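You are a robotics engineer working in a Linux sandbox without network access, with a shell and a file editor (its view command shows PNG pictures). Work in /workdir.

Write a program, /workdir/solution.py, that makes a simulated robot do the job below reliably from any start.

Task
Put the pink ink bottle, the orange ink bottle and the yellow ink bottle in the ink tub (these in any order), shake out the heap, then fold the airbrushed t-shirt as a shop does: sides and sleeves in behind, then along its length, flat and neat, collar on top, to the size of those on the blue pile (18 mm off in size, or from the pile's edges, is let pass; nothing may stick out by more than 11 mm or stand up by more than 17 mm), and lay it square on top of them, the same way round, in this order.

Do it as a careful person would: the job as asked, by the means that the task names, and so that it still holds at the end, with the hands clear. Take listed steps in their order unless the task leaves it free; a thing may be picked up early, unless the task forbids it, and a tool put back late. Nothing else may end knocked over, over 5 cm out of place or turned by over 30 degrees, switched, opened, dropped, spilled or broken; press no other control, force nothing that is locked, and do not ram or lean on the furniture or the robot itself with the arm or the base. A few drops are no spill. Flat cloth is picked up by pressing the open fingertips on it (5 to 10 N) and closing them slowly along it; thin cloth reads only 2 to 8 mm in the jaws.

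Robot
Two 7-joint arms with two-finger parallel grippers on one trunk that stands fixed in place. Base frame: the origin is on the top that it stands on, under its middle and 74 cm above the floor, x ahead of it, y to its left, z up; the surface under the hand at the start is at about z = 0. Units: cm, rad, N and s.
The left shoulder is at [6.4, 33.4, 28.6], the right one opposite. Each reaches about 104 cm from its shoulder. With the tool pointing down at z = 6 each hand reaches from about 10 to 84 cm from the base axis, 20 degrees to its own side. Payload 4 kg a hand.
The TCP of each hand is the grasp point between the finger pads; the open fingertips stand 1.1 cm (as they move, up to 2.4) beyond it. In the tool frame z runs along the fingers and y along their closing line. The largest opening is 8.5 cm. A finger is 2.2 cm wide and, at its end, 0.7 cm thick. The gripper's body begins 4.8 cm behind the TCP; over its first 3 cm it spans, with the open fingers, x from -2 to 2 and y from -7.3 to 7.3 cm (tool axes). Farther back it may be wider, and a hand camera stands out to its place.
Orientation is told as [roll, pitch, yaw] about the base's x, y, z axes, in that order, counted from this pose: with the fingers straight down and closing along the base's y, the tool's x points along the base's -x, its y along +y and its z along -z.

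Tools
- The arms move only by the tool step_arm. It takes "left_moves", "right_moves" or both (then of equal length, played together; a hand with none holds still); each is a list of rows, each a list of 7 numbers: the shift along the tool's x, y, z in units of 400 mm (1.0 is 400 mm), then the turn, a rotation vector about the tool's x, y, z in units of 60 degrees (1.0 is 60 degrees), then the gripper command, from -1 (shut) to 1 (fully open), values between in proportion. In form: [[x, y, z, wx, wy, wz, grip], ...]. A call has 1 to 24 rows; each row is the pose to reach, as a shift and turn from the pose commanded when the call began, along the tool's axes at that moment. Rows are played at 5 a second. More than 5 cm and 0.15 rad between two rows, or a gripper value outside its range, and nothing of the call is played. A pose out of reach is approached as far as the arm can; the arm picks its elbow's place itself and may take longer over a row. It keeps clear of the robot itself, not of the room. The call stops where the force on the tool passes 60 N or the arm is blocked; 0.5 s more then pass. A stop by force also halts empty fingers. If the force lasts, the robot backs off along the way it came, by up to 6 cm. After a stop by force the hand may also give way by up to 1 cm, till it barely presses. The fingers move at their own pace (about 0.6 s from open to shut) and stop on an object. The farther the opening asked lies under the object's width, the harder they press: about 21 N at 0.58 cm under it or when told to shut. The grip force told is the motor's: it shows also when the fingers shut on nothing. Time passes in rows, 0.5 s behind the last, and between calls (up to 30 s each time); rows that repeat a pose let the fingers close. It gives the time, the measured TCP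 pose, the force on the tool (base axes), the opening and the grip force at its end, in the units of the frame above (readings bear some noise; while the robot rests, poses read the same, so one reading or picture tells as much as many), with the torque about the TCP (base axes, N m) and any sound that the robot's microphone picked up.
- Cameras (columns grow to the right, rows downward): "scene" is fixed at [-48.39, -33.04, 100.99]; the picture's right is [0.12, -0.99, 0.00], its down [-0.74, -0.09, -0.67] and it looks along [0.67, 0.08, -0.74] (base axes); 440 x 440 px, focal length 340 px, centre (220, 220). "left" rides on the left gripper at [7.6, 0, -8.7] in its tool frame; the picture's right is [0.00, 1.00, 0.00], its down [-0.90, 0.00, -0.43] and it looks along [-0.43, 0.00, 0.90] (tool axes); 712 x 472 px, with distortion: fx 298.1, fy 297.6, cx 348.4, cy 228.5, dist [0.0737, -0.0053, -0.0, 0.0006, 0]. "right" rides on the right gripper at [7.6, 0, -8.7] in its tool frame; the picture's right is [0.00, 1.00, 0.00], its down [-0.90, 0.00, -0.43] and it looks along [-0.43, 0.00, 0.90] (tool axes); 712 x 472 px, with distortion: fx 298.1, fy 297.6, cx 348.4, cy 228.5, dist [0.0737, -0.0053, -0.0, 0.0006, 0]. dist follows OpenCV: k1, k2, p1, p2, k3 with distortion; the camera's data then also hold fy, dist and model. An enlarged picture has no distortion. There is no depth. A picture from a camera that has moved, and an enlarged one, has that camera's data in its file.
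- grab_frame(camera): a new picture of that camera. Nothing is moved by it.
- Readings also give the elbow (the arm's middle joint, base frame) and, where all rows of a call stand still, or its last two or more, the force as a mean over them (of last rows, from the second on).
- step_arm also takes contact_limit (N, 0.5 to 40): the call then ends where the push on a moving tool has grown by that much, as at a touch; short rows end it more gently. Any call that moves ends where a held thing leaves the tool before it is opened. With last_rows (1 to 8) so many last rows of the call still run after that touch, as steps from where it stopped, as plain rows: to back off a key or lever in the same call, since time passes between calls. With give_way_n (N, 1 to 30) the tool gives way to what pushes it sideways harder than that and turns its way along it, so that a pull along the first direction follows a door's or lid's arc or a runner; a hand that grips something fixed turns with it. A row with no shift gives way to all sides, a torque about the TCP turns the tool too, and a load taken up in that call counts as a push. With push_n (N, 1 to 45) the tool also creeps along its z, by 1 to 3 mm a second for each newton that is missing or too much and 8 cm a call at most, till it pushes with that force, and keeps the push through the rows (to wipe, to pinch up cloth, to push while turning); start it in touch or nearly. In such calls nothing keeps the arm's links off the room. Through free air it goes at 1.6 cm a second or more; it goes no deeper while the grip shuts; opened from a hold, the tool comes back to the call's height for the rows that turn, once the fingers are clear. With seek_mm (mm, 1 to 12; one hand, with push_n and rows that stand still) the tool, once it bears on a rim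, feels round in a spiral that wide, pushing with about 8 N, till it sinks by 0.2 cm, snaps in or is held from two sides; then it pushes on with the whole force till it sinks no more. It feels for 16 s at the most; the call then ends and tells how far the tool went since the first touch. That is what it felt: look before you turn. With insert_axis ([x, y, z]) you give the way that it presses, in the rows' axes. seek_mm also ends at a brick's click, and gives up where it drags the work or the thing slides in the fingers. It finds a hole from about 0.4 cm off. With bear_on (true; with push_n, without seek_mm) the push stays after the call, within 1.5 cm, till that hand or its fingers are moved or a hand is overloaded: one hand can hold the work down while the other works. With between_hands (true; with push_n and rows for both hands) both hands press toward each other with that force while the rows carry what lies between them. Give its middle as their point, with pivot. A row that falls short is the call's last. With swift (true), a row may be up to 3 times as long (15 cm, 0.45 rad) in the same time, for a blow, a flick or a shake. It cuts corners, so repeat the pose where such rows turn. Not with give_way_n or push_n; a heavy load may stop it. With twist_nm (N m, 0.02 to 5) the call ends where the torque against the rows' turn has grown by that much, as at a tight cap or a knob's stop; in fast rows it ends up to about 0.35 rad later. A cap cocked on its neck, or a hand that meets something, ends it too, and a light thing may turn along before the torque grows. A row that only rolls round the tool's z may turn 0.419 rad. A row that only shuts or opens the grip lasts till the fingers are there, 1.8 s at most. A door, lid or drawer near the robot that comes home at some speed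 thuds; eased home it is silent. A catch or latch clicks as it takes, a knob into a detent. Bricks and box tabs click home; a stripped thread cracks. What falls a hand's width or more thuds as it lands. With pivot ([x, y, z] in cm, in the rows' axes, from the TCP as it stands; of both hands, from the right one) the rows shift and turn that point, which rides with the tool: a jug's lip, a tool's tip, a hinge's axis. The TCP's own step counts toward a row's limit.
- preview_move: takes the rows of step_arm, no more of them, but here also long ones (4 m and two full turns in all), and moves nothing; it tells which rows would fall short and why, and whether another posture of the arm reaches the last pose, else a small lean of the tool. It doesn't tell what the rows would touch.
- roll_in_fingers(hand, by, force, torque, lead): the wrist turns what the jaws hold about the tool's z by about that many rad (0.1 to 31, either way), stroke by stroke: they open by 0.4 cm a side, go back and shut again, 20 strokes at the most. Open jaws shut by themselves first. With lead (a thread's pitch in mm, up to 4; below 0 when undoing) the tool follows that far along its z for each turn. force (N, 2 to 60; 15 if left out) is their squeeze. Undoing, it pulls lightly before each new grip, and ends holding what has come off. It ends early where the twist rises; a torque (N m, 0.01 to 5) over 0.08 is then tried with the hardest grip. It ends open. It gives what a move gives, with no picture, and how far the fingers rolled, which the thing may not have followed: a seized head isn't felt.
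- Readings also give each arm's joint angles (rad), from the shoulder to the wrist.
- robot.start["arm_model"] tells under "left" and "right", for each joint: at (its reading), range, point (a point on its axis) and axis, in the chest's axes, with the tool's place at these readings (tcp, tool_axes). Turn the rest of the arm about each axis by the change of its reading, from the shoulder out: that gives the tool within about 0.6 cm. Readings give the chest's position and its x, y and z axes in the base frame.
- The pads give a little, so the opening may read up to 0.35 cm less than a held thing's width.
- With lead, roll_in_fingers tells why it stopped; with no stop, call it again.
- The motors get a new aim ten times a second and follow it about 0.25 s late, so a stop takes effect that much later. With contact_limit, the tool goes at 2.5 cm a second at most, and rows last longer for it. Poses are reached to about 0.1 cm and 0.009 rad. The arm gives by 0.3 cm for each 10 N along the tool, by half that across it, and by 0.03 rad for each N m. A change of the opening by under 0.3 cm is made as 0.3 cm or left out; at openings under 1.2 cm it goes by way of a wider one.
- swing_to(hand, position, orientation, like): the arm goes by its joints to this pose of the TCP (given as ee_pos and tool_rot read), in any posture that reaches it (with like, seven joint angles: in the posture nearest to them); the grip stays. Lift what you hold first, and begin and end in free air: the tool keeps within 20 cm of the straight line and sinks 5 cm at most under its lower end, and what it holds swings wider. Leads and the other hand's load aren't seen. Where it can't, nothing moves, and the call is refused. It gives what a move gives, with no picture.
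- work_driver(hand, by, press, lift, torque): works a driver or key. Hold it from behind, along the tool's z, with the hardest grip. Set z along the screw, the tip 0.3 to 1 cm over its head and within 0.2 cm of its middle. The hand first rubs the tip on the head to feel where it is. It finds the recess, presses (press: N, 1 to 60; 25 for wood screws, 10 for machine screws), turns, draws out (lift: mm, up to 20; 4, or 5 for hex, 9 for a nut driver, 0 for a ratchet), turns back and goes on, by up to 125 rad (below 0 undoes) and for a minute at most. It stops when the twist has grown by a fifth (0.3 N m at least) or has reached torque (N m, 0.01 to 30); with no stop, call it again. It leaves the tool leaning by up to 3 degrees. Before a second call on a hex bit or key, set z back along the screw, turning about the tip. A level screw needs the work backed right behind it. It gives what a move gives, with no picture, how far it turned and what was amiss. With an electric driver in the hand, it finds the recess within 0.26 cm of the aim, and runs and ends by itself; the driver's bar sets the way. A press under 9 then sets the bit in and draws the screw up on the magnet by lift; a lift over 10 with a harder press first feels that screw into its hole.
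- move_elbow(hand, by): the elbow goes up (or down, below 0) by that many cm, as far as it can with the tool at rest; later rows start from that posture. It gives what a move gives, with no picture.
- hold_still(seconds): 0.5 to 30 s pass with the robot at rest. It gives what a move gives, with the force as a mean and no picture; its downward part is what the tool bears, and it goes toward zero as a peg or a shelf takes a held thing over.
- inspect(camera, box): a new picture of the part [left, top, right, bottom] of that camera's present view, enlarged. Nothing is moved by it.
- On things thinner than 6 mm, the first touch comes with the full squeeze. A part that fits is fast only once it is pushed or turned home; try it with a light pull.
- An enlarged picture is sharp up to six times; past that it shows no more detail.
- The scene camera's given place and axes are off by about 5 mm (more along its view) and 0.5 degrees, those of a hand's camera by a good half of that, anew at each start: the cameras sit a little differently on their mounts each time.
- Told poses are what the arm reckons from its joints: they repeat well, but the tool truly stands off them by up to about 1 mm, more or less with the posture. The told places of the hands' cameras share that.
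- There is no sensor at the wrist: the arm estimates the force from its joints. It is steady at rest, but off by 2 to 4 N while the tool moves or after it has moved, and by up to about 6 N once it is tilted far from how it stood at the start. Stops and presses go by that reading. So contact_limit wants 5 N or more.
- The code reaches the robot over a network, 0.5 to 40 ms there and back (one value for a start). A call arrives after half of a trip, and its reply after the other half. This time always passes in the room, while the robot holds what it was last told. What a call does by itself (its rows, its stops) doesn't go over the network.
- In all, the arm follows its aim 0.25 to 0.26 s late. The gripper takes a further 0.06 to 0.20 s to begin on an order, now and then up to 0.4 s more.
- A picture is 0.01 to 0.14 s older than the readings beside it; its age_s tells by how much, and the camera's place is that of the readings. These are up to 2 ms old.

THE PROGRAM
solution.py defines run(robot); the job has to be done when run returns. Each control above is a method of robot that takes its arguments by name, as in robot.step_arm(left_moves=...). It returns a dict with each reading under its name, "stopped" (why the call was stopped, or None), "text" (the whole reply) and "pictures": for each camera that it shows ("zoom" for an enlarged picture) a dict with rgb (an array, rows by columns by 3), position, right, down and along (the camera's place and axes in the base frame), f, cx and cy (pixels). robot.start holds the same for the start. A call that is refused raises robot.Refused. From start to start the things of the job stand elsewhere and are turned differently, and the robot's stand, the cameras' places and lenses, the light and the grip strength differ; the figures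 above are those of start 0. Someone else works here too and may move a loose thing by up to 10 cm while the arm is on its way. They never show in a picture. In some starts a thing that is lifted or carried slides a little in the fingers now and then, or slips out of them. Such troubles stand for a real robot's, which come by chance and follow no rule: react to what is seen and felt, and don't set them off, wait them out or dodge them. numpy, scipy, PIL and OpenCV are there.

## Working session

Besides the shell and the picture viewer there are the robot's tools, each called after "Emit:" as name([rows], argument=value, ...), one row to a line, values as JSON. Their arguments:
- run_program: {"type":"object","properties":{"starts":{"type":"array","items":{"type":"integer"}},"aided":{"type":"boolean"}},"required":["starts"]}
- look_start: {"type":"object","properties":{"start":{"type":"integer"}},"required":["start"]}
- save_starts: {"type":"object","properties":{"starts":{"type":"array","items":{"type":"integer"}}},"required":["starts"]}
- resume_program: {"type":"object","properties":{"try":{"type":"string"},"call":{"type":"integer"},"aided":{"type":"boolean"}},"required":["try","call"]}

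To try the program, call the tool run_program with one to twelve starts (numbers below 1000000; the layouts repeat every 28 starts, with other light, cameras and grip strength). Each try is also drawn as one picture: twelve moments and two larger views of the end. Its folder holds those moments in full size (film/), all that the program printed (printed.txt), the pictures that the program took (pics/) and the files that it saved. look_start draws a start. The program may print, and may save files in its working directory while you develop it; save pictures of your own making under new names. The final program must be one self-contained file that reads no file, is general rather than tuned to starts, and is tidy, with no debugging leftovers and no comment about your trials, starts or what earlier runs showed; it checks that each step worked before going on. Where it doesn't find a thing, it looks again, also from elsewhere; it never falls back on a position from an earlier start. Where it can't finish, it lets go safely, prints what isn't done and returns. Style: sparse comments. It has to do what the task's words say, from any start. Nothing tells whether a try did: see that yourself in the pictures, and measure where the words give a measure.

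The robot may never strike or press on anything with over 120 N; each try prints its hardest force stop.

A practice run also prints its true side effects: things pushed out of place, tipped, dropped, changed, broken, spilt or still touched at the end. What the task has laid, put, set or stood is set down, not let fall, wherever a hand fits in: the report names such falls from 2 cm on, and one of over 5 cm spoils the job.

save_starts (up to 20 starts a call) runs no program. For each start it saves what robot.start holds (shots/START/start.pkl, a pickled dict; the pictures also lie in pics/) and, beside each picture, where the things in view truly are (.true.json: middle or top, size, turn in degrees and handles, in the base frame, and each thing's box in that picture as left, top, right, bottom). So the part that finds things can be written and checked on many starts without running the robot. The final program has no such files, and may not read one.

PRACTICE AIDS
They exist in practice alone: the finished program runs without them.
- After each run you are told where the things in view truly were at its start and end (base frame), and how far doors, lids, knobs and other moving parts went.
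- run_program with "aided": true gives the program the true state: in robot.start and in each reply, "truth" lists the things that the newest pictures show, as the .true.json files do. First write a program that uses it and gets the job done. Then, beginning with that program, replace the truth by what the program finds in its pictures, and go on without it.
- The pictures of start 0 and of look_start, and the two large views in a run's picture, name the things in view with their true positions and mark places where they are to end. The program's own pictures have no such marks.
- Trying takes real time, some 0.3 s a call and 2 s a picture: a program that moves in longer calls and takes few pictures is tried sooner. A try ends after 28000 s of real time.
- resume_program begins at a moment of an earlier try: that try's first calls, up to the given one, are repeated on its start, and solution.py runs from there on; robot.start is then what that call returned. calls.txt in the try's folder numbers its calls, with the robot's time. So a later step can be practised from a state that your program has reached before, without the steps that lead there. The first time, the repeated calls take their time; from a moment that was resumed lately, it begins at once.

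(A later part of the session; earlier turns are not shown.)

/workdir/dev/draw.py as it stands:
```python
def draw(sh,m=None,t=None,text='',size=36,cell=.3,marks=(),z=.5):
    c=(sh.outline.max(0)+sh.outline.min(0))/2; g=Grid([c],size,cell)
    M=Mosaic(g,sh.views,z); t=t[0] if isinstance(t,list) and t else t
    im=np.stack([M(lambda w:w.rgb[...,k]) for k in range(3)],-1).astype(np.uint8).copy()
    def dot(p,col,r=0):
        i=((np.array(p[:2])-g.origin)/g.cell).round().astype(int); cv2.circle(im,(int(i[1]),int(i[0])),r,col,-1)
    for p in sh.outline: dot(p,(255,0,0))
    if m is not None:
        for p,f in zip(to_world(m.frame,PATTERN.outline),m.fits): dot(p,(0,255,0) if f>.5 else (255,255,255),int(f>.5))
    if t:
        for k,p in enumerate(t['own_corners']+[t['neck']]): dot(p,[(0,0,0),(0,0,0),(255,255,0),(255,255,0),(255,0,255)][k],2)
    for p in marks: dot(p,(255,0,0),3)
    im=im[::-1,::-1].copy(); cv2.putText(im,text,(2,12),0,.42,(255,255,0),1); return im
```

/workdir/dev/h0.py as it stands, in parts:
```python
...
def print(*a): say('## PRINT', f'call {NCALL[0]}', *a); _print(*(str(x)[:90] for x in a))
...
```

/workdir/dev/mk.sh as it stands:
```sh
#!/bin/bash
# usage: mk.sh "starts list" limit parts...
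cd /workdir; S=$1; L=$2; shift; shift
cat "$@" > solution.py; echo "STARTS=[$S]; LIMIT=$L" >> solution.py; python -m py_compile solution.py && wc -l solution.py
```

```bash
cd /workdir; for k in 36 54 46 40 49 43 53; do echo == $k; awk '/checkpoint staged/{f=1} f' runs/032_start$k/log.txt | grep -E "## PILE| push | nudge|checkpoint" | sed 's/, \[21.5, 24.4, 2.1\]//g' | cut -c1-170; done; grep -hE " push " runs/0*_start*/log.txt | python -c "
import sys,re,numpy as np
for l in sys.stdin:
    v=re.findall(r'-?\d+\.\d*',l.split(']')[1])
    if len(v)==7 and np.hypot(float(v[4]),float(v[5]))>.2: print(l.strip())"
```

```text
== 36
## R=5613 call 333 checkpoint staged [28.35 40.76  2.76]
## PILE 336 [ 17.68 -70.19   0.02] [22.98 20.77] 0.89 [([17.4, -69.9, 3.1], -87.0), ([18.4, -69.3, 1.0], -90.0)]
## PILE 346 [ 48.22 -40.35   0.03] [22.65 20.36] 0.87 [([48.1, -40.1, 3.1], -87.0), ([49.0, -39.6, 1.0], -89.0)]
## R=5653 call 346 checkpoint pile brought [ 48.22 -40.35   0.03] [28.35 40.76  2.76] [ 17.76 -70.21   0.02] ('right', 'left')
## R=5806 call 358 checkpoint laid
## PILE 362 [ 47.21 -40.24   0.02] [23.75 20.63] 0.88 [([46.4, -40.1, 3.1], -86.0), ([47.4, -39.5, 1.0], -89.0)]
## R=5818 call 362 checkpoint squared
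## PILE 364 [ 47.21 -40.26   0.02] [23.74 20.65] 0.88 [([46.4, -40.1, 3.1], -86.0), ([47.4, -39.5, 1.0], -89.0)]
## R=5822 call 364 push [  0.49 -29.46] right [ 46.98 -26.24   1.43  -1.55   0.    -0.16   8.5 ]
## PILE 371 [ 47.03 -70.59  -0.05] [23.35 20.87] 0.89 [([46.1, -69.8, 3.1], -90.0), ([46.9, -69.8, 1.0], -94.0)]
## R=5874 call 371 push [-29.26  -0.48] right [ 62.87 -70.33   1.34  -3.13  -0.04  -0.     8.5 ]
## PILE 377 [ 18.01 -72.08  -0.  ] [23.02 20.99] 0.9 [([16.9, -71.5, 3.1], -87.0), ([17.6, -71.3, 1.0], -91.0)]
## R=5998 call 377 push [-0.03  1.87] right [ 18.25 -86.44   1.43  -1.55  -0.     0.16   8.5 ]
## PILE 382 [ 17.92 -70.98   0.04] [23.08 20.84] 0.9 [([16.7, -70.5, 3.1], -86.0), ([17.6, -70.2, 1.0], -89.0)]
== 54
## R=5576 call 338 checkpoint staged [ 35.74 -30.71   4.55]
## PILE 340 [29.6  79.65  2.85] [23.3  20.88] 0.83 [([30.2, 79.6, 3.1], 76.0), ([29.2, 79.8, 1.0], 74.0)]
## PILE 350 [39.13 46.1   3.14] [23.  20.3] 0.86 [([39.1, 45.7, 3.1], 93.0), ([38.1, 45.2, 1.0], 90.0)]
## R=5617 call 350 checkpoint pile brought [39.13 46.1   3.14] [ 35.74 -30.71   4.55] [30.14 80.12  2.86] ('left', 'right')
## R=5771 call 362 checkpoint laid
## PILE 365 [38.81 46.64  3.1 ] [23.69 20.7 ] 0.84 [([39.1, 45.7, 3.1], 93.0), ([38.1, 45.2, 1.0], 90.0)]
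## R=5778 call 365 nudge [7. 0.] [ 0.32 -0.85  0.04]
## PILE 373 [38.91 46.23  3.12] [23.66 20.84] 0.87 [([39.1, 45.7, 3.1], 93.0), ([38.1, 45.2, 1.0], 90.0)]
## R=5828 call 373 checkpoint squared
## PILE 375 [38.85 46.28  3.12] [23.66 20.87] 0.84 [([39.1, 45.7, 3.1], 93.0), ([38.1, 45.2, 1.0], 90.0)]
## R=5832 call 375 push [ 5.81 20.27] left [34.23 30.17  1.43  1.29  0.04  0.15  8.5 ]
## PILE 381 [46.63 66.92  2.76] [23.9  20.83] 0.77 []
## R=5881 call 381 push [-18.74   5.37] left [62.6  62.34  1.43  2.86 -0.15  0.04  8.5 ]
## PILE 386 [27.16 71.29  2.85] [23.18 21.18] 0.84 [([28.0, 71.0, 3.1], 76.0), ([27.3, 71.2, 1.0], 73.0)]
## R=5957 call 386 push [2.57 8.95] left [23.22 57.54  1.34  1.29  0.01  0.04  8.5 ]
## PILE 391 [29.98 80.05  2.78] [23.21 20.97] 0.83 [([31.0, 79.6, 3.1], 72.0), ([30.3, 79.7, 1.0], 70.0)]
== 46
## R=4065 call 256 checkpoint staged [41.93 20.6   2.68]
## PILE 258 [ 19.49 -70.61   0.22] [22.66 20.37] 0.87 [([19.4, -70.1, 3.1], -76.0), ([20.5, -68.8, 1.0], -79.0)]
## PILE 268 [ 41.48 -46.66   0.2 ] [22.69 20.67] 0.87 [([42.0, -46.2, 3.1], -77.0), ([43.0, -44.9, 1.0], -79.0)]
## R=4106 call 268 checkpoint pile brought [ 41.48 -46.66   0.2 ] [41.93 20.6   2.68] [ 18.96 -70.18   0.21] ('right', 'left')
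## R=4377 call 279 checkpoint laid
## PILE 282 [ 40.98 -46.96   0.26] [23.14 21.34] 0.82 [([41.0, -46.2, 3.1], -75.0), ([42.0, -44.9, 1.0], -77.0)]
## R=4386 call 282 nudge [0. 5.] [ 0.81  0.37 -0.06]
## PILE 291 [ 41.44 -46.71   0.24] [23.17 21.46] 0.83 [([41.5, -46.0, 3.1], -76.0), ([42.5, -44.7, 1.0], -79.0)]
## R=4471 call 291 checkpoint squared
## PILE 293 [ 41.49 -46.72   0.24] [23.15 21.43] 0.83 [([41.5, -46.0, 3.1], -76.0), ([42.5, -44.7, 1.0], -79.0)]
## R=4476 call 293 push [  3.78 -17.92] right [ 38.46 -32.31   1.43  -1.36   0.03  -0.16   8.5 ]
## PILE 299 [ 44.68 -65.36   0.17] [23.25 21.59] 0.82 []
## R=4552 call 299 push [-25.61  -5.4 ] right [ 60.08 -62.11   1.43  -2.93  -0.16  -0.03   8.5 ]
## PILE 305 [ 17.86 -71.35   0.23] [23.25 21.41] 0.84 [([18.3, -71.2, 3.1], -76.0), ([19.2, -70.0, 1.0], -79.0)]
== 40
## R=2831 call 195 checkpoint staged [ 41.1  -38.45  -0.14]
## PILE 197 [36.18 80.49  3.22] [22.75 20.83] 0.89 []
## PILE 207 [39.28 37.68  3.23] [22.8  21.06] 0.89 [([39.4, 37.7, 3.1], 96.0), ([38.1, 36.8, 1.0], 93.0)]
## R=2866 call 207 checkpoint pile brought [39.28 37.68  3.23] [ 41.1  -38.45  -0.14] [36.25 81.02  3.22] ('left', 'right')
## R=3283 call 223 checkpoint laid
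## PILE 227 [38.98 37.45  3.27] [23.08 22.1 ] 0.87 [([39.4, 37.7, 3.1], 96.0), ([38.1, 36.8, 1.0], 93.0)]
## R=3303 call 227 checkpoint squared
## PILE 229 [38.98 37.46  3.27] [23.04 22.09] 0.88 [([39.4, 37.7, 3.1], 96.0), ([38.1, 36.8, 1.0], 93.0)]
## R=3307 call 229 push [-3.29 43.52] left [40.13 22.17  1.43  1.65 -0.01  0.16  8.5 ]
## PILE 236 [36.59 80.53  3.18] [23.1  22.32] 0.86 []
== 49
## R=5856 call 367 checkpoint staged [ 27.7  -23.54   4.71]
## PILE 369 [35.   81.47  3.23] [23.47 20.99] 0.88 [([35.6, 81.4, 3.1], 97.0), ([34.4, 80.4, 1.0], 95.0)]
## PILE 379 [39.19 39.33  3.26] [23.14 20.86] 0.87 [([39.5, 39.2, 3.1], 99.0), ([38.3, 38.1, 1.0], 96.0)]
## R=5897 call 379 checkpoint pile brought [39.19 39.33  3.26] [ 27.7  -23.54   4.71] [35.05 81.53  3.23] ('left', 'right')
## R=6205 call 391 checkpoint laid
## PILE 394 [39.16 39.67  3.28] [23.78 20.82] 0.88 [([39.5, 39.2, 3.1], 99.0), ([38.3, 38.1, 1.0], 96.0)]
## R=6216 call 394 checkpoint squared
## PILE 396 [39.2  39.68  3.28] [23.76 20.85] 0.88 [([39.5, 39.2, 3.1], 99.0), ([38.3, 38.1, 1.0], 96.0)]
## R=6221 call 396 push [-3.75 41.9 ] left [40.51 25.07  1.43  1.66 -0.01  0.16  8.5 ]
## PILE 403 [36.47 81.71  3.19] [23.62 20.87] 0.88 []
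== 43
## R=4509 call 273 checkpoint staged [ 40.2  -37.2   -0.41]
## PILE 275 [40.42 79.34  3.14] [23.   20.99] 0.88 []
## PILE 285 [39.98 36.44  3.14] [23.   20.99] 0.88 [([39.6, 36.2, 3.1], 93.0), ([38.6, 35.7, 1.0], 90.0)]
## R=4557 call 285 checkpoint pile brought [39.98 36.44  3.14] [ 40.2  -37.2   -0.41] [40.41 79.09  3.14] ('left', 'right')
## R=4909 call 300 checkpoint laid
## PILE 303 [39.49 35.43 -3.14] [23.01 21.52] 0.81 [([39.6, 36.2, 3.1], 93.0), ([38.6, 35.7, 1.0], 90.0)]
## R=4921 call 303 checkpoint squared
## PILE 305 [39.61 35.43 -3.14] [22.78 21.49] 0.81 [([39.6, 36.2, 3.1], 93.0), ([38.6, 35.7, 1.0], 90.0)]
## R=4924 call 305 push [ 0.04 43.66] left [39.59 21.01  1.43  1.57  0.    0.16  8.5 ]
## PILE 312 [40.64 78.75  3.05] [22.93 20.98] 0.8 []
== 53
## R=2997 call 202 checkpoint staged [ 39.88 -38.26  -0.37]
## PILE 204 [36.72 82.7   3.08] [23.15 20.91] 0.83 [([36.8, 82.4, 3.1], 89.0), ([36.0, 82.2, 1.0], 87.0)]
## PILE 214 [39.48 33.95  3.11] [23.09 21.49] 0.85 [([39.5, 33.6, 3.1], 90.0), ([38.6, 33.3, 1.0], 88.0)]
## R=3040 call 214 checkpoint pile brought [39.48 33.95  3.11] [ 39.88 -38.26  -0.37] [36.72 82.66  3.09] ('left', 'right')
## R=3630 call 226 checkpoint laid
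## PILE 230 [39.36 33.31  3.16] [23.03 21.57] 0.83 [([39.5, 33.6, 3.1], 90.0), ([38.6, 33.3, 1.0], 88.0)]
## R=3643 call 230 checkpoint squared
## PILE 232 [39.34 33.32  3.16] [23.08 21.61] 0.82 [([39.5, 33.6, 3.1], 90.0), ([38.6, 33.3, 1.0], 88.0)]
## R=3648 call 232 push [-5.28  0.29] left [55.26 32.46  1.43 -0.05 -0.16  0.01  8.5 ]
## PILE 238 [33.92 33.02  3.2 ] [23.22 21.56] 0.78 []
## R=3732 call 238 push [ 2.69 49.64] left [33.07 17.45  1.34  1.52  0.    0.04  8.5 ]
## PILE 244 [37.05 82.18  3.04] [23.4  21.36] 0.81 []
## R=278 call 38 push [4.31 7.68] left [57.9  16.27  2.06  1.06  0.2   0.35  8.5 ]
## R=2809 call 232 push [ -5.22 -36.5 ] right [ 36.6  -25.78   2.06   1.43  -0.06  -0.4    8.5 ]
## R=2961 call 241 push [-22.71   3.25] right [ 49.03 -79.6    1.99  -3.28  -0.25   0.04   8.5 ]
## R=3082 call 249 push [-2.1  0.3] right [ 27.56 -75.45   2.06  -3.28  -0.4    0.06   8.5 ]
## R=7150 call 500 push [ -5.25 -34.75] right [ 37.16 -31.93   2.06  -1.72  -0.06  -0.4    8.5 ]
## R=7259 call 516 push [-7.47  1.13] right [ 46.29 -81.36   1.99  -3.29  -0.25   0.04   8.5 ]
## R=7289 call 522 push [-0.33 -2.16] right [ 24.77 -62.13   2.06  -1.72  -0.06  -0.4    8.5 ]
## R=3511 call 230 push [-6.65  0.03] left [55.45 35.88  2.06 -0.   -0.4   0.    8.5 ]
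## R=3562 call 236 push [ 0.18 45.57] left [32.84 19.81  1.99  1.57  0.    0.25  8.5 ]
## R=3834 call 275 push [-7.42  2.3 ] right [ 54.76 -53.53   1.99  -0.3   -0.24   0.07   8.5 ]
## R=3883 call 281 push [-10.72 -34.49] right [ 37.11 -32.22   2.06   1.27  -0.12  -0.38   8.5 ]
## R=4034 call 298 push [-1.06 -3.4 ] right [ 27.6  -61.55   2.06  -1.87  -0.12  -0.38   8.5 ]
## R=4518 call 378 push [ 7.57 15.56] left [58.94  8.94  2.06  1.12  0.17  0.36  8.5 ]
## R=4495 call 298 push [ -3.78 -24.98] right [ 35.03 -39.26   2.06  -1.72  -0.06  -0.4    8.5 ]
## R=4579 call 306 push [-6.73  1.02] right [ 44.95 -79.36   2.06  -0.15  -0.4    0.06   8.5 ]
## R=4619 call 311 push [ -1.78 -11.76] right [ 24.88 -61.54   2.06  -1.72  -0.06  -0.4    8.5 ]
## R=4717 call 326 push [ 2.34 -0.35] right [ -8.23 -84.56   2.06  -0.15   0.4   -0.06   8.5 ]
## R=3631 call 231 push [ 2.12 34.36] left [38.86 19.06  2.06  1.51  0.02  0.4   8.5 ]
## R=3847 call 245 push [ 1.03 16.63] left [31.89 49.44  1.99  1.51  0.02  0.25  8.5 ]
## R=3906 call 250 push [-3.69  0.23] left [49.21 81.44  1.99  3.08 -0.25  0.02  8.5 ]
## R=204 call 17 push [  0.01 -31.28] right [ 31.22 -32.28   1.64  -1.57   0.    -0.25   8.5 ]
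## R=247 call 26 push [ 0.   -2.67] right [ 32.3  -62.4    1.64  -1.57   0.    -0.25   8.5 ]
## R=269 call 32 push [-10.54  -0.  ] right [ 48.12 -79.11   1.64  -3.14  -0.25  -0.     8.5 ]
## R=208 call 17 push [  0.06 -31.87] right [ 32.03 -32.46   1.44  -1.57   0.    -0.25   8.5 ]
## R=272 call 29 push [ 0.   -1.83] right [ 32.69 -63.93   1.44  -1.57   0.    -0.25   8.5 ]
## R=298 call 36 push [-10.96  -0.02] right [ 48.3  -79.91   1.44  -3.14  -0.25  -0.     8.5 ]
## R=197 call 17 push [  0.25 -32.37] right [ 32.13 -32.07   1.29  -1.56   0.    -0.25   8.5 ]
## R=239 call 26 push [ 0.02 -2.32] right [ 33.44 -63.44   1.29  -1.56   0.    -0.25   8.5 ]
## R=261 call 32 push [-11.53  -0.09] right [ 48.98 -79.47   1.29  -3.13  -0.25  -0.     8.5 ]
## R=206 call 17 push [  0.01 -29.61] right [ 32.14 -31.57   1.51  -1.57   0.    -0.4    8.5 ]
## R=243 call 26 push [-4.32 -0.  ] right [ 49.01 -74.78   1.51  -3.14  -0.4   -0.     8.5 ]
## R=301 call 32 push [ 0.   -5.57] right [ 29.09 -59.48   1.51  -1.57   0.    -0.4    8.5 ]
## R=331 call 38 push [ 0.   -1.69] right [ 28.97 -63.69   1.51  -1.57   0.    -0.4    8.5 ]
## R=355 call 45 push [ 0.   -1.25] right [ 28.96 -64.25   1.51  -1.57   0.    -0.4    8.5 ]
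## R=378 call 52 push [ 0.   -1.23] right [ 28.98 -64.3    1.51  -1.57   0.    -0.4    8.5 ]
## R=399 call 59 push [ 0.   -1.23] right [ 28.91 -64.25   1.51  -1.57   0.    -0.4    8.5 ]
## R=415 call 66 push [-7.12 -0.  ] right [ 44.87 -79.36   1.51  -3.14  -0.4   -0.     8.5 ]
## R=197 call 17 push [  0.01 -30.25] right [ 31.84 -32.35   2.06  -1.57   0.    -0.4    8.5 ]
## R=244 call 26 push [-4.61 -0.  ] right [ 48.5  -76.9    2.06   0.    -0.4   -0.     8.5 ]
## R=294 call 32 push [ 0.   -3.46] right [ 28.03 -62.44   2.06  -1.57   0.    -0.4    8.5 ]
## R=315 call 39 push [-6.52 -0.  ] right [ 44.08 -80.14   2.06  -3.14  -0.4   -0.     8.5 ]
## R=201 call 17 push [  0.03 -31.58] right [ 31.97 -32.61   1.44  -1.57   0.    -0.25   8.5 ]
## R=237 call 26 push [ 0.   -2.72] right [ 32.75 -62.87   1.44  -1.57   0.    -0.25   8.5 ]
## R=259 call 32 push [ 0.   -1.37] right [ 32.73 -64.11   1.44  -1.57   0.    -0.25   8.5 ]
## R=274 call 38 push [ 0.   -1.25] right [ 32.67 -64.32   1.44  -1.57   0.    -0.25   8.5 ]
## R=291 call 44 push [ 0.   -1.23] right [ 32.7  -64.32   1.44  -1.57   0.    -0.25   8.5 ]
## R=306 call 50 push [ 0.   -1.29] right [ 32.64 -64.32   1.44  -1.57   0.    -0.25   8.5 ]
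## R=324 call 56 push [ 0.   -1.26] right [ 32.72 -64.25   1.44  -1.57   0.    -0.25   8.5 ]
## R=338 call 62 push [ 0.   -1.23] right [ 32.68 -64.41   1.44  -1.57   0.    -0.25   8.5 ]
## R=355 call 68 push [ 0.   -1.33] right [ 32.77 -64.15   1.44  -1.57   0.    -0.25   8.5 ]
## R=369 call 74 push [ 0.   -1.32] right [ 32.76 -64.13   1.44  -1.57   0.    -0.25   8.5 ]
```

```bash
cd /workdir; ls; wc -l src/*; grep -n "note(" src/*.py | wc -l; cat dev/b.sh
```

```text
__pycache__
dev
pics
rooms
runs
shots
solution.py
src
start0
   346 src/p1_geom.py
   245 src/p2_vision.py
   342 src/p3_rig.py
   358 src/p4_things.py
   162 src/p5_shirt.py
   391 src/p6_plan.py
   365 src/p7_cloth.py
   590 src/p8_fold.py
    25 src/p9_run.py
  2824 total
34
#!/bin/bash
cd /workdir; dev/mk.sh "$1" $2 src/p[1-9]*.py dev/xlog.py dev/draw.py dev/h0.py ${3:-dev/e5.py}
```

```bash
cd /workdir; cat src/p8*.py | sed -n 1,420p
```

```text
# ---------------------------------------------------------------- folding

LENGTH = HALF_SHIRT[:, 0].max()
STROKE = 3.
HOOKING_LEAN = .55  # a finger that leans farther forward drags the edge along that it should stroke over
PACKET_HEIGHT = 2.9
FOLD_HOLD = 6.5  # this far from the middle, a pinch at the packet's fold also bears the side flaps
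CREASE_FRAME, CREASE_DROP = lay_frame(*fold_line(1)), 38.
CREASE_FOOTPRINT = footprint_of(CREASE_FRAME, 0.)


class Folder(Shaker):
    """Folds the open shirt face down into a packet, and turns that over onto the pile."""

    def __init__(self, rig):
        super().__init__(rig)
        self.pile_hand = max(HANDS, key=lambda hand: self.reach.of(hand, self.room.things['pile'].corners()).min())
        self.home = self.reach.kept_free = self.see_pile()
        self.width, self.lays_left = self.home.size[1], 40
        self.plan_ahead()

    def fold_and_stack(self):
        """Does the shirt's part of the job, starting again from the shaking if a fold goes wrong."""
        for _ in range(8):
            try:
                if self.shirt is None:
                    self.look(self.heap.xy + 17 * heading(np.arange(8) * np.pi / 4), 2.)
                else:
                    self.look(self.free_hands())
                strip = self.fold_sides(self.shake_out(['mishap'] if self.shirt.area > .55 * PATTERN.area else []))
                return self.stack(self.fold_length(strip))
            except Failed as trouble:
                print('Starting the fold again:', trouble)
                self.lays_left -= 2
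        raise GiveUp('the shirt could not be folded')

    def plan_ahead(self):
        """Chooses where the pile is to stand for the last lay, by how well everything before that can be done."""
        plans, rates = [], [-np.inf]
        for score, *work in self.work_places()[:5]:
            rates.append(min(self.work_back(*work), 5))
            plans.append((score + rates[-1], work))
            note('work place', plans[-1][0], score, work[0].frame, work[1])
            if rates[-1] > 3 or rates[-1] > -8 and abs(rates[-1] - rates[-2]) < .5:
                break
        score, best = max(plans, key=lambda plan: plan[0], default=(-99, None))
        if score < -40:
            raise GiveUp('there is no room to fold the shirt and lay it on the pile')
        if best != work:
            self.work_back(*best)

    def work_back(self, work, hand_order):
        """Finds the routes for the packet and the strip, and rates the first folds; returns the score of the best."""
        self.work, self.hand_order = work, hand_order
        packet, strip = (Block([0, 0, 0], [length, self.width], 3.) for length in (LENGTH / 2, LENGTH))
        self.packet_routes = self.routes(packet, [[0, 0]], self.rate_packet_places, self.plan_onto_pile)
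        self.strip_routes = self.routes(strip, [[-16, 0], [16, 0]], self.rate_strip_places, self.plan_length_fold)
        return self.rate_first_folds() + 2 * min(4 - self.packet_routes.cost[:-1].min(), 0)

    def routes(self, block, spots, rate, plan):
        frames, fit = places(self.reach, at_height(block.rim(), 0.))
        ease = rate(frames) + np.minimum(fit - 2, 0)
        plans = {i: best_of(plan, [(block.at(frames[i]), False)]) for i in distinct(frames, ease, 24, 11.)}
        goals = [(frames[i], min(plan[0], ease[i] + 4)) for i, plan in plans.items() if plan]
        note('goals', [(goal.round(1).tolist(), float(round(score, 1))) for goal, score in goals])
        return Routes(self.reach, frames, fit, spots, goals)

    def bring(self, block, routes, plan):
        """Slides the folded shirt until the next step is easy; returns it and the plan for that step."""
        for moves in range(7):
            here = best_of(plan, [[block]])
            note('bring', plan.__name__, block.frame, here and here[0], routes.entry(block.frame, 200)[0])
            if here and here[0] > min(1., routes.entry(block.frame, 200)[0] - 1) - moves:
                return block, here[1:]
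            note('tick')
            try:
                keys = routes.leg(block.frame)
                note('leg', {hand: k[-1] for hand, k in keys.items()}, {hand: k[0] for hand, k in keys.items()})
                self.slide(keys, 7.5, self.check_unmoved)
                frame = self.slid_to(block.frame, keys)
            except Missed:
                frame = block.frame
            except Failed:
                if here:
                    return block, here[1:]
                raise
            block = self.see_folded(frame, LENGTH if block.size[0] > .7 * LENGTH else LENGTH / 2)
        raise Failed('the shirt could not be slid into reach')

    # ---- the sides

    def rate_creased(self, frames, side):
        """How well the other side could be folded in, and the rest done, after a lay by a fold line to these frames."""
        shirts = shifted(frames, to_local(CREASE_FRAME, [0, -1.5]) * [1, side], -side * CREASE_FRAME[2])
        ease = self.reach.of_pair(shirts, np.array([[1.8, -16], [35.7, -25]]) * [1, side], np.pi / 2,
                                  np.array([[1.8, -4], [35.7, 6]]) * [1, side])
        return np.minimum(ease, self.strip_routes.entry(shifted(shirts, [LENGTH / 2, 0]))[0] + 4)

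    def rate_first_folds(self):
        """Notes the ease of the best first fold for each hand at the hem and each side, and the good ones' places."""
        scores, good = {(hand, side): -40. for hand in HANDS for side in (1, -1)}, []
        for side in (1, -1):
            for hands, _, frames, _, score in lay_places(self.reach, (HANDS, HANDS[::-1]), CREASE_DROP, CREASE_FOOTPRINT,
                                               self.rate_creased, 41.6, side, 1.5, True):
                scores[hands[0], side] = max(scores[hands[0], side], score.max())
                good.append(at_height(frames[score.argmax()], score.max()))
        note('first folds', {k: round(v, 1) for k, v in scores.items()})
        best = max(scores.values())
        self.prospects = {key: 6 + .6 * (score - best) for key, score in scores.items()}
        self.good_places = [xy for *xy, score in good if score > best - 5]
        return best

    def plan_crease(self, holds, side):
        """A lay by the two ends of a fold line, to where the other side can be folded in."""
        span = norm(np.subtract(*holds[0][1].values())[:2]) if holds else 0.
        return plan_lay(self.rig, self.reach, holds, CREASE_DROP, CREASE_FOOTPRINT, self.rate_creased, span, (side,), 1.5, True)

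    def plan_first_fold(self, side, least):
        match = self.match
        if not (match.score > 88 and match.print_seen > 12 and self.shirt.area > .8 * PATTERN.area and match.flat_side(side)):
            raise Failed('the shirt is not open yet')
        along, line = heading(match.frame[2]), to_world(match.frame, fold_line(side))
        points = [self.edge(line[0] + 5 * along, -along) + 2 * along, self.edge(line[1] - 5 * along, along) - 2.4 * along]
        hands = [hand for hand in HANDS if self.prospects[hand, -side] > least]
        lay = self.plan_crease(grips(self.room, points, [match.frame[2] + np.pi / 2] * 2, .2, 4., hands), -side)
        return lay.score + 8 * match.near(SLEEVE_TIP * [1, side], 9), lay

    def shake_out(self, history):
        """Opens the shirt till it can be folded; returns the plan for the first fold."""
        held = []
        for count in range(self.lays_left):
            plan = history and best_of(self.plan_first_fold, [(side, min(0, 14 - 2 * count)) for side in (1, -1)])
            if plan:
                return plan[1]
            note('tick')
            self.lays_left -= 1
            try:
                held = self.open_further(held, history)
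            except Failed as trouble:
                print('Looking at the shirt again:', trouble)
                self.look(self.free_hands())
                held = held if isinstance(trouble, Missed) else []
                history += [] if isinstance(trouble, Missed) else ['mishap']
        raise GiveUp('the shirt could not be shaken out')

    def edge(self, start, direction):
        point = self.shirt.edge(start, direction, 20)
        if point is None:
            raise Failed('the shirt is out of shape')
        return point

    def edge_line(self, frame, side, length):
        """The straight line y = a x + b, in the frame, along the shirt's long edge on that side."""
        edge = [self.shirt.edge(to_world(frame, [x, 0.]), side * perp(heading(frame[2])), 20) for x in np.arange(3, length - 5, 1.)]
        edge = [point for point in edge if point is not None]
        if len(edge) < 8:
            raise Failed('the shirt is out of shape')
        return np.polyfit(*to_local(frame, edge).T, 1)

    def edge_holds(self, edges, inward, opening, slack=.25, thick=0., hands=HANDS):
        """Holds with one finger on the bench beside each of these edge points, and the other on the cloth."""
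        points = [edge + (opening / 2 - .7) * inward for edge in edges]
        return grips(self.room, points, [angle(inward)] * 2, slack, opening, hands, thick)

    def lay_creased(self, lay, **how):
        """Hangs the shirt from a fold line and lays it face down, that side and sleeve on its back."""
        note('crease lay', lay.score, lay.frame, lay.way[0], lay.starts)
        self.take(lay, **how)
        self.lay_down(lay, shake=True)
        self.look_behind(lay, CREASE_FOOTPRINT)

    def creased_side(self):
        """The side that has been folded in, the line along its crease, and whether the rest lies flat."""
        match = self.match
        if match.score < 68 or match.print_seen > 12:
            raise Failed('the first fold went wrong')
        side = min((1, -1), key=lambda side: match.near([16, 17.4 * side], 8))
        slope, offset = self.edge_line(match.frame, side, LENGTH)
        off = side * (offset + slope * np.array([2., 44.])) - self.width / 2
        note('crease', side, off, match.flat_side(-side), match.near([48, 0], 7), match.near([0, 0], 9), match.stray)
        if np.abs(off).max() > 2.6:
            raise Failed('the first fold is crooked')
        flat = match.flat_side(-side) and match.near([48, 0], 7) > .55 and match.near([0, 0], 9) > .6 and match.stray < 10
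        return side, np.array([*to_world(match.frame, [0, offset]), match.frame[2] + np.arctan(slope)]), flat

    def lay_again(self, side, crease):
        """Hangs the shirt from the ends of its crease and lays it anew."""
        outward = side * perp(heading(crease[2]))
        edges = [self.edge(to_world(crease, [x, -5 * side]), outward) for x in (2.2, 43.)]
        self.lay_creased(self.plan_crease(self.edge_holds(edges, -outward, 4., thick=.2), side), toward=-outward)

    def plan_turn_over(self, holds, creases, inward, peak, rests):
        """The score, holds and keys that carry an edge over a crease (a point on it for each hand, and the way across it)."""
        options, turns = [], np.linspace(0, np.pi, 7)[1:]
        for score, starts in holds:
            keys = {}
            for (hand, s), crease, rest in zip(starts.items(), creases, rests):
                shut = changed(closed_to(s, 0., inward), (0, 0, 1.3))
                radius = (crease - tips_of(shut)) @ inward
                keys[hand] = k = np.repeat(shut[None], len(turns) + 2, 0)
                k[1:, :2] += np.r_[radius * (1 - np.cos(turns)), 2 * radius + STROKE + 2][:, None] * inward
                k[1:, 2] = tip_length(0.) + rest + np.r_[peak * max(radius, 4.) * np.sin(turns), .3]
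            keys = with_leans(self.room, keys, (0,), shun=inward)
            margin = self.rig.margin(subdivide(keys)).min()
            hooking = max(max(k[-2, 4:6] @ inward for k in keys.values()) - HOOKING_LEAN, 0)
            if margin > -.3:
                options.append((score + 2 * min(margin - 2, 0) - 15 * hooking, starts, keys, inward))
        if not options:
            raise Failed('the hands cannot make that fold')
        return max(options, key=lambda option: option[0])

    def turn_over(self, starts, keys, inward):
        note('turn over', starts, {hand: k[-2] for hand, k in keys.items()})
        self.approach(starts)
        self.pinch(starts, inward)
        self.rig.glide(self.rig.script(*starts).to({hand: k[1:-1] for hand, k in keys.items()}, 2.7))
        self.release(starts, inward, STROKE, [hand for hand, k in keys.items() if k[-2, 4:6] @ inward > HOOKING_LEAN])

    def plan_side_fold(self, side, crease):
        along, inward = heading(crease[2]), side * perp(heading(crease[2]))
        hem = self.edge(to_world(self.match.frame, [6, -side * 13]), -along)
        tip = self.corner_at(SLEEVE_TIP * [1, -side], 8.)[0]
        edges = [self.edge(point, -inward) for point in (hem + 1.8 * along, tip - 1.3 * along + 5 * inward)]
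        creases = [crease[:2] - (self.width + more) * inward for more in (-1.2, .5)]  # the hem is to hide under the shoulders
        return self.plan_turn_over(self.edge_holds(edges, inward, 3.6), creases, inward, .7, (1.1, 2.3))

    def fold_sides(self, lay):
        """Folds both sides and sleeves in behind; returns the strip."""
        self.lay_creased(lay)
        for tries in range(4, -1, -1):
            side, crease, flat = self.creased_side()
            plan = flat and best_of(self.plan_side_fold, [(side, crease)])
            note('tick')
            try:
                if plan and (plan[0] > -2 or tries < 3):
                    self.turn_over(*plan[1:])
                    return self.see_folded(shifted(crease, [LENGTH / 2, -side * self.width / 2]), LENGTH)
                if tries:
                    self.lay_again(side, crease)
            except Missed as trouble:
                print('Looking at the shirt again:', trouble)
                self.look(self.free_hands())
        raise Failed('the sides could not be folded in')

    def see_folded(self, frame, length):
        """Finds the strip or the packet that lies about there, as a block that points to its collar."""
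        packet = length < .7 * LENGTH
        self.look(to_world(frame, product(np.array([-1, 0, 1]) * (length / 2 + 4), [-14, 14])), 1.5 if packet else .8)
        box = block_round(self.shirt.outline, 0.)
        frame = np.array([*box.xy, frame[2] + wrap(4 * (box.frame[2] - frame[2])) / 4])
        frame = shifted(frame, [-length / 2, 0])
        sides = np.array([self.edge_line(frame, side, length) for side in (1, -1)])
        slope, offset = sides.mean(0)
        frame = shifted(frame, [0, offset], np.arctan(slope))
        local = to_local(frame, self.shirt.outline)
        inner = local[np.abs(local[:, 1]) < 8, 0]
        foot, collar = np.median(inner[inner < length / 2]), np.percentile(inner[inner > length / 2], 85)
        block = Block(shifted(frame, [(foot + collar) / 2, 0]), [collar - foot, (sides[0] - sides[1]) @ [length / 2, 1]], 3.)
        note('measured', self, block, block.frame, block.size, 'taper', (sides[0] - sides[1])[0] * length, 'out', block.distance(self.shirt.outline).max())
        error = block.size - (self.home.size if packet else [LENGTH, self.width])
        if np.abs(error).max() > 2.4 or block.distance(self.shirt.outline).max() > 1.6:
            raise Failed('the fold is not neat')
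        return block

    # ---- the length

    def end_edges(self, block, end, y, seen):
        """The two points of the block's hem (-1) or collar (1) end at that distance from its middle line, +y first."""
        if not seen:
            return to_world(block.frame, product([end * block.size[0] / 2], [y, -y]))
        return [self.edge(to_world(block.frame, [end * (block.size[0] / 2 - 8), side * y]), end * heading(block.frame[2]))
                for side in (1, -1)]

    def rate_strip_places(self, frames):
        ease = self.reach.of_pair(frames, [[-23, 8.5], [-23, -8.5]], 0., [[21, 8.5], [21, -8.5]])
        return np.minimum(ease, self.packet_routes.entry(shifted(frames, [LENGTH / 4, 0]))[0] + 6)

    def plan_length_fold(self, strip, seen=True):
        along, edges = heading(strip.frame[2]), self.end_edges(strip, -1, self.width / 2 - 2.4, seen)
        creases = [to_world(strip.frame, [.1, 0])] * 2
        return self.plan_turn_over(self.edge_holds(edges, along, 4., thick=.3), creases, along, .6, (1.6, 1.6))

    def fold_length(self, strip):
        """Turns the hem over onto the shoulders; returns the packet."""
        for _ in range(4):
            strip, plan = self.bring(strip, self.strip_routes, self.plan_length_fold)
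            try:
                self.turn_over(*plan)
                return self.see_folded(shifted(strip.frame, [LENGTH / 4, 0]), LENGTH / 2)
            except Missed as trouble:
                print('Looking at the shirt again:', trouble)
                self.free_hands()
                strip = self.see_folded(strip.frame, LENGTH)
        raise Failed('the shirt could not be folded along its length')

    # ---- onto the pile

    def view_pile(self):
        pile = self.room.things['pile']
        hands = [self.pile_hand] if self.reach.of(OTHER[self.pile_hand], pile.xy) < 3 else HANDS
        points = at_height(to_world(pile.frame, 15 * product([-1, 0, 1], [-1, 0, 1])), pile.height)
        views = [self.rig.look(points, hands)]
        if views[0].dazzled and not views[0].shows(np.delete(points, 4, 0)).all():
            views.append(self.rig.look(points, self.rig.undazzled(), views))
        return views

    def see_pile(self, height=PILE_HEIGHT):
        for _ in range(4):
            old, views = self.room.things['pile'], self.view_pile()
            pile, match = find_pile(views, old.xy, height)
            note('pile', self, pile, match, views)
            if match > .4:
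                self.room.things['pile'] = pile
                if norm(pile.xy - old.xy) < 4:
                    return pile
            else:
                self.rig.survey(views, .55)
                found = Room(self.room.bench, self.room.walls)
                find_things(found, views)
                self.room.things['pile'] = found.things.get('pile', old)
        raise GiveUp('the pile is not in sight')

    def stacking_lay(self, starts, pile, turn):
        """The lay that draws a packet, hanging from its fold, over the pile from the collar's end."""
        drop = LENGTH / 2 - 2.5
        way = np.array([[-drop - 4, drop + 3], [-drop - 4, drop + .5], [-.85 * drop - 3, .85 * drop], [-.6 * drop - 2, .6 * drop],
                        [-.3 * drop - 1, .3 * drop + 2], [-2, 4.4], [0, 3.8]]) + [0, pile.height - .2]
        frame = shifted(pile.frame, [3.9 - pile.size[0] / 2, 0], np.pi)
        return Lay(starts, frame, turn, drop + 1, way, .3, STROKE)

    def rate_work_place(self, goal, score):
        pile, options = self.room.things['pile'], []
        if norm(goal.xy - pile.xy) > 0:
            score += .5 * min(self.plan_pile_slide(pile, goal.frame)[0] - 3, 0) + .5 * self.plan_pushes(goal, pile.frame, [1.5])[0]
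        lay = self.stacking_lay({}, goal, 0.)
        self.room.things['pile'] = goal
        for hands in (HANDS, HANDS[::-1]):
            ready = {}
            for hand, side in zip(hands, (1, -1)):
                xy = to_world(lay.frame, [lay.way[0, 0], FOLD_HOLD * side])
                yaw = azimuth(hand, xy) + wrap(lay.frame[2] + side * np.pi / 2 - azimuth(hand, xy))
                ready[hand] = state(xy, lay.way[0, 1], yaw, opening=0.)[None]
            ready = {hand: k[0] for hand, k in with_leans(self.room, ready, ()).items()}
            options.append((score + lay.rate_descent(self.rig, lay.descent_keys(self.room, ready)), goal, hands))
        self.room.things['pile'] = pile
        return max(options, key=lambda option: option[0])

    def work_places(self):
        """Where the pile could stand for both hands to reach over it: (score, pile, the hands at its -y and +y)."""
        pile = self.room.things['pile']
        frames = np.vstack([pile.frame] + [at_height(self.reach.spots, pile.frame[2] + turn) for turn in (-.3, -.15, 0, .15, .3)])
        distance = norm(frames[:, :2] - pile.xy)
        fit = self.room.free(to_world(frames[:, None], pile.rim()), ignore=('pile',)).min(1)
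        score = np.minimum(fit - 4, 0) - 99 * (fit < 2) - .04 * distance - 3 * np.abs(frames[:, 2] - pile.frame[2]) - 1.5
        score[0] = 0.
        ease = np.minimum(self.reach.of_pair(frames, [[-12, 8], [-12, -8]], None, [[14, 8], [14, -8]]), 5)
        for i in np.flatnonzero(score + ease > -10)[1:]:
            gaps = self.pile_gaps(pile, frames[i])[1]
            score[i] -= 99 * (gaps.min() < min(gaps[0], 1.5))
        plans = [best_of(self.rate_work_place, [(pile.at(frames[i]), score[i])]) for i in [0, *distinct(frames, score + ease, 20, 6.)]]
        return sorted((plan for plan in plans if plan and plan[0] > -40), key=lambda plan: -plan[0])

    def pile_gaps(self, pile, goal):
        """The frames of the pile on its straight way to a goal, and the room round it in each."""
        frames = np.linspace(pile.frame, [*goal[:2], pile.frame[2] + wrap(goal[2] - pile.frame[2])], 7)
        return frames, self.room.free(to_world(frames[:, None], pile.rim()), ignore=('pile',)).min(1)

    def plan_pile_slide(self, pile, goal):
        frames, gaps = self.pile_gaps(pile, goal)
        score, keys = plan_slide(self.room, frames, [[0, 0]], pile.height + .4, ('pile',))
        if gaps.min() < min(gaps[0], 1.5) or score < -20:
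            raise Failed('the pile cannot be slid there')
        return score, keys

    def plan_push(self, pile, shift):
        """The score and the keys of the hand that best pushes the pile that far by the foot of one of its sides."""
        way, gaps = unit(shift), self.pile_gaps(pile, pile.frame + [*shift, 0])[1]
        if gaps.min() < min(gaps[[0, -1]].min(), 1.) - .3 or gaps[-1] < -3:
            return -99., None
        facing = np.abs(to_local([0, 0, pile.frame[2]], way))
        first, last = facing @ pile.size / 2 + 3.5, pile.size[facing.argmax()] / 2 + 1.1
        tips, tip, options = np.linspace(pile.xy - first * way, pile.xy + shift - last * way, 6), tip_length(OPEN), []
        flip, tilt = product([0, np.pi], [.04, .16, .28, .4]).T[..., None]
        ignore = [name for name in self.room.things if name.startswith(('pile', 'rag'))]
        for hand in HANDS:
            yaw = azimuth(hand, tips[3]) + wrap(angle(way) + flip - azimuth(hand, tips[3]))
            keys = state(tips - tip * np.sin(tilt)[..., None] * way, .2 + tip * np.cos(tilt) + .9 * np.sin(tilt), yaw, tilt[..., None] * way)
            margin = self.room.margin(hand, np.hstack([keys, changed(keys[:, [0, -1]], (0, 0, 9))]), ignore=ignore).min(1)
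            margin = np.minimum(margin, self.room.margin(hand, keys[:, 0], ignore=('pile',)) + 3)
            score = np.minimum(margin - 3, 0) - 99 * (margin < 0) - 30 * (tilt[:, 0] - .14) ** 2
            options.append((score.max(), {hand: keys[score.argmax()]}))
        return max(options, key=lambda option: option[0])

    def plan_pushes(self, pile, goal, shortfalls):
        """The best way back, or nearly, by pushes along the goal's axes: its score, and its first push's shift and keys."""
        way, axes = -to_local(goal, pile.xy), np.array([heading(goal[2]), perp(heading(goal[2]))])
        shorts = [[0, 0]] + [short * np.array(share) for short in shortfalls for share in ([1, 0], [0, 1], [.7, .7])]
        for short, shares in itertools.product(shorts, (product([1], [1]), product([.7, .4], [1, .5]))):
            parts, options = (way - np.clip(way, np.negative(short), short))[:, None] * axes, []
            for (one, two), (a, b) in itertools.product((parts, parts[::-1]), shares):
                legs = [leg for leg in (a * one, b * two, (1 - a) * one, (1 - b) * two) if norm(leg) > 1.4]
                if not legs:
                    return -2 * norm(short), None, None
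                plans = [self.plan_push(pile.at(pile.frame + [*sum(legs[:i], np.zeros(2)), 0]), leg) for i, leg in enumerate(legs)]
                score = min(score for score, _ in plans) - .5 * len(legs) + .01 * norm(legs[0]) - 2 * norm(short)
                options.append((score, legs[0], plans[0][1]))
            if max(score for score, _, _ in options) > -40:
                return max(options, key=lambda option: option[0])
        raise Failed('the pile cannot be pushed back')

    def rate_packet_places(self, frames):
        """How well a packet could be taken by its fold from there, to be laid on the pile."""
        ease = self.reach.of_pair(frames, [[-10, 8], [-10, -8]], 0., hands=self.hand_order[:1])
        turn = np.abs(wrap(frames[:, 2] + np.pi - self.work.frame[2]))
        ease = np.min([ease, self.off_lane(frames), 2 * self.reach.free(to_world(frames, [-13.5, 0]))], 0)
        return np.minimum(ease, 5) - 5 * np.maximum(turn - 1.6, 0) - .5 * turn - .02 * norm(frames[:, :2] - self.work.xy)

    def lane(self):
        """The pile's way to the work place."""
```

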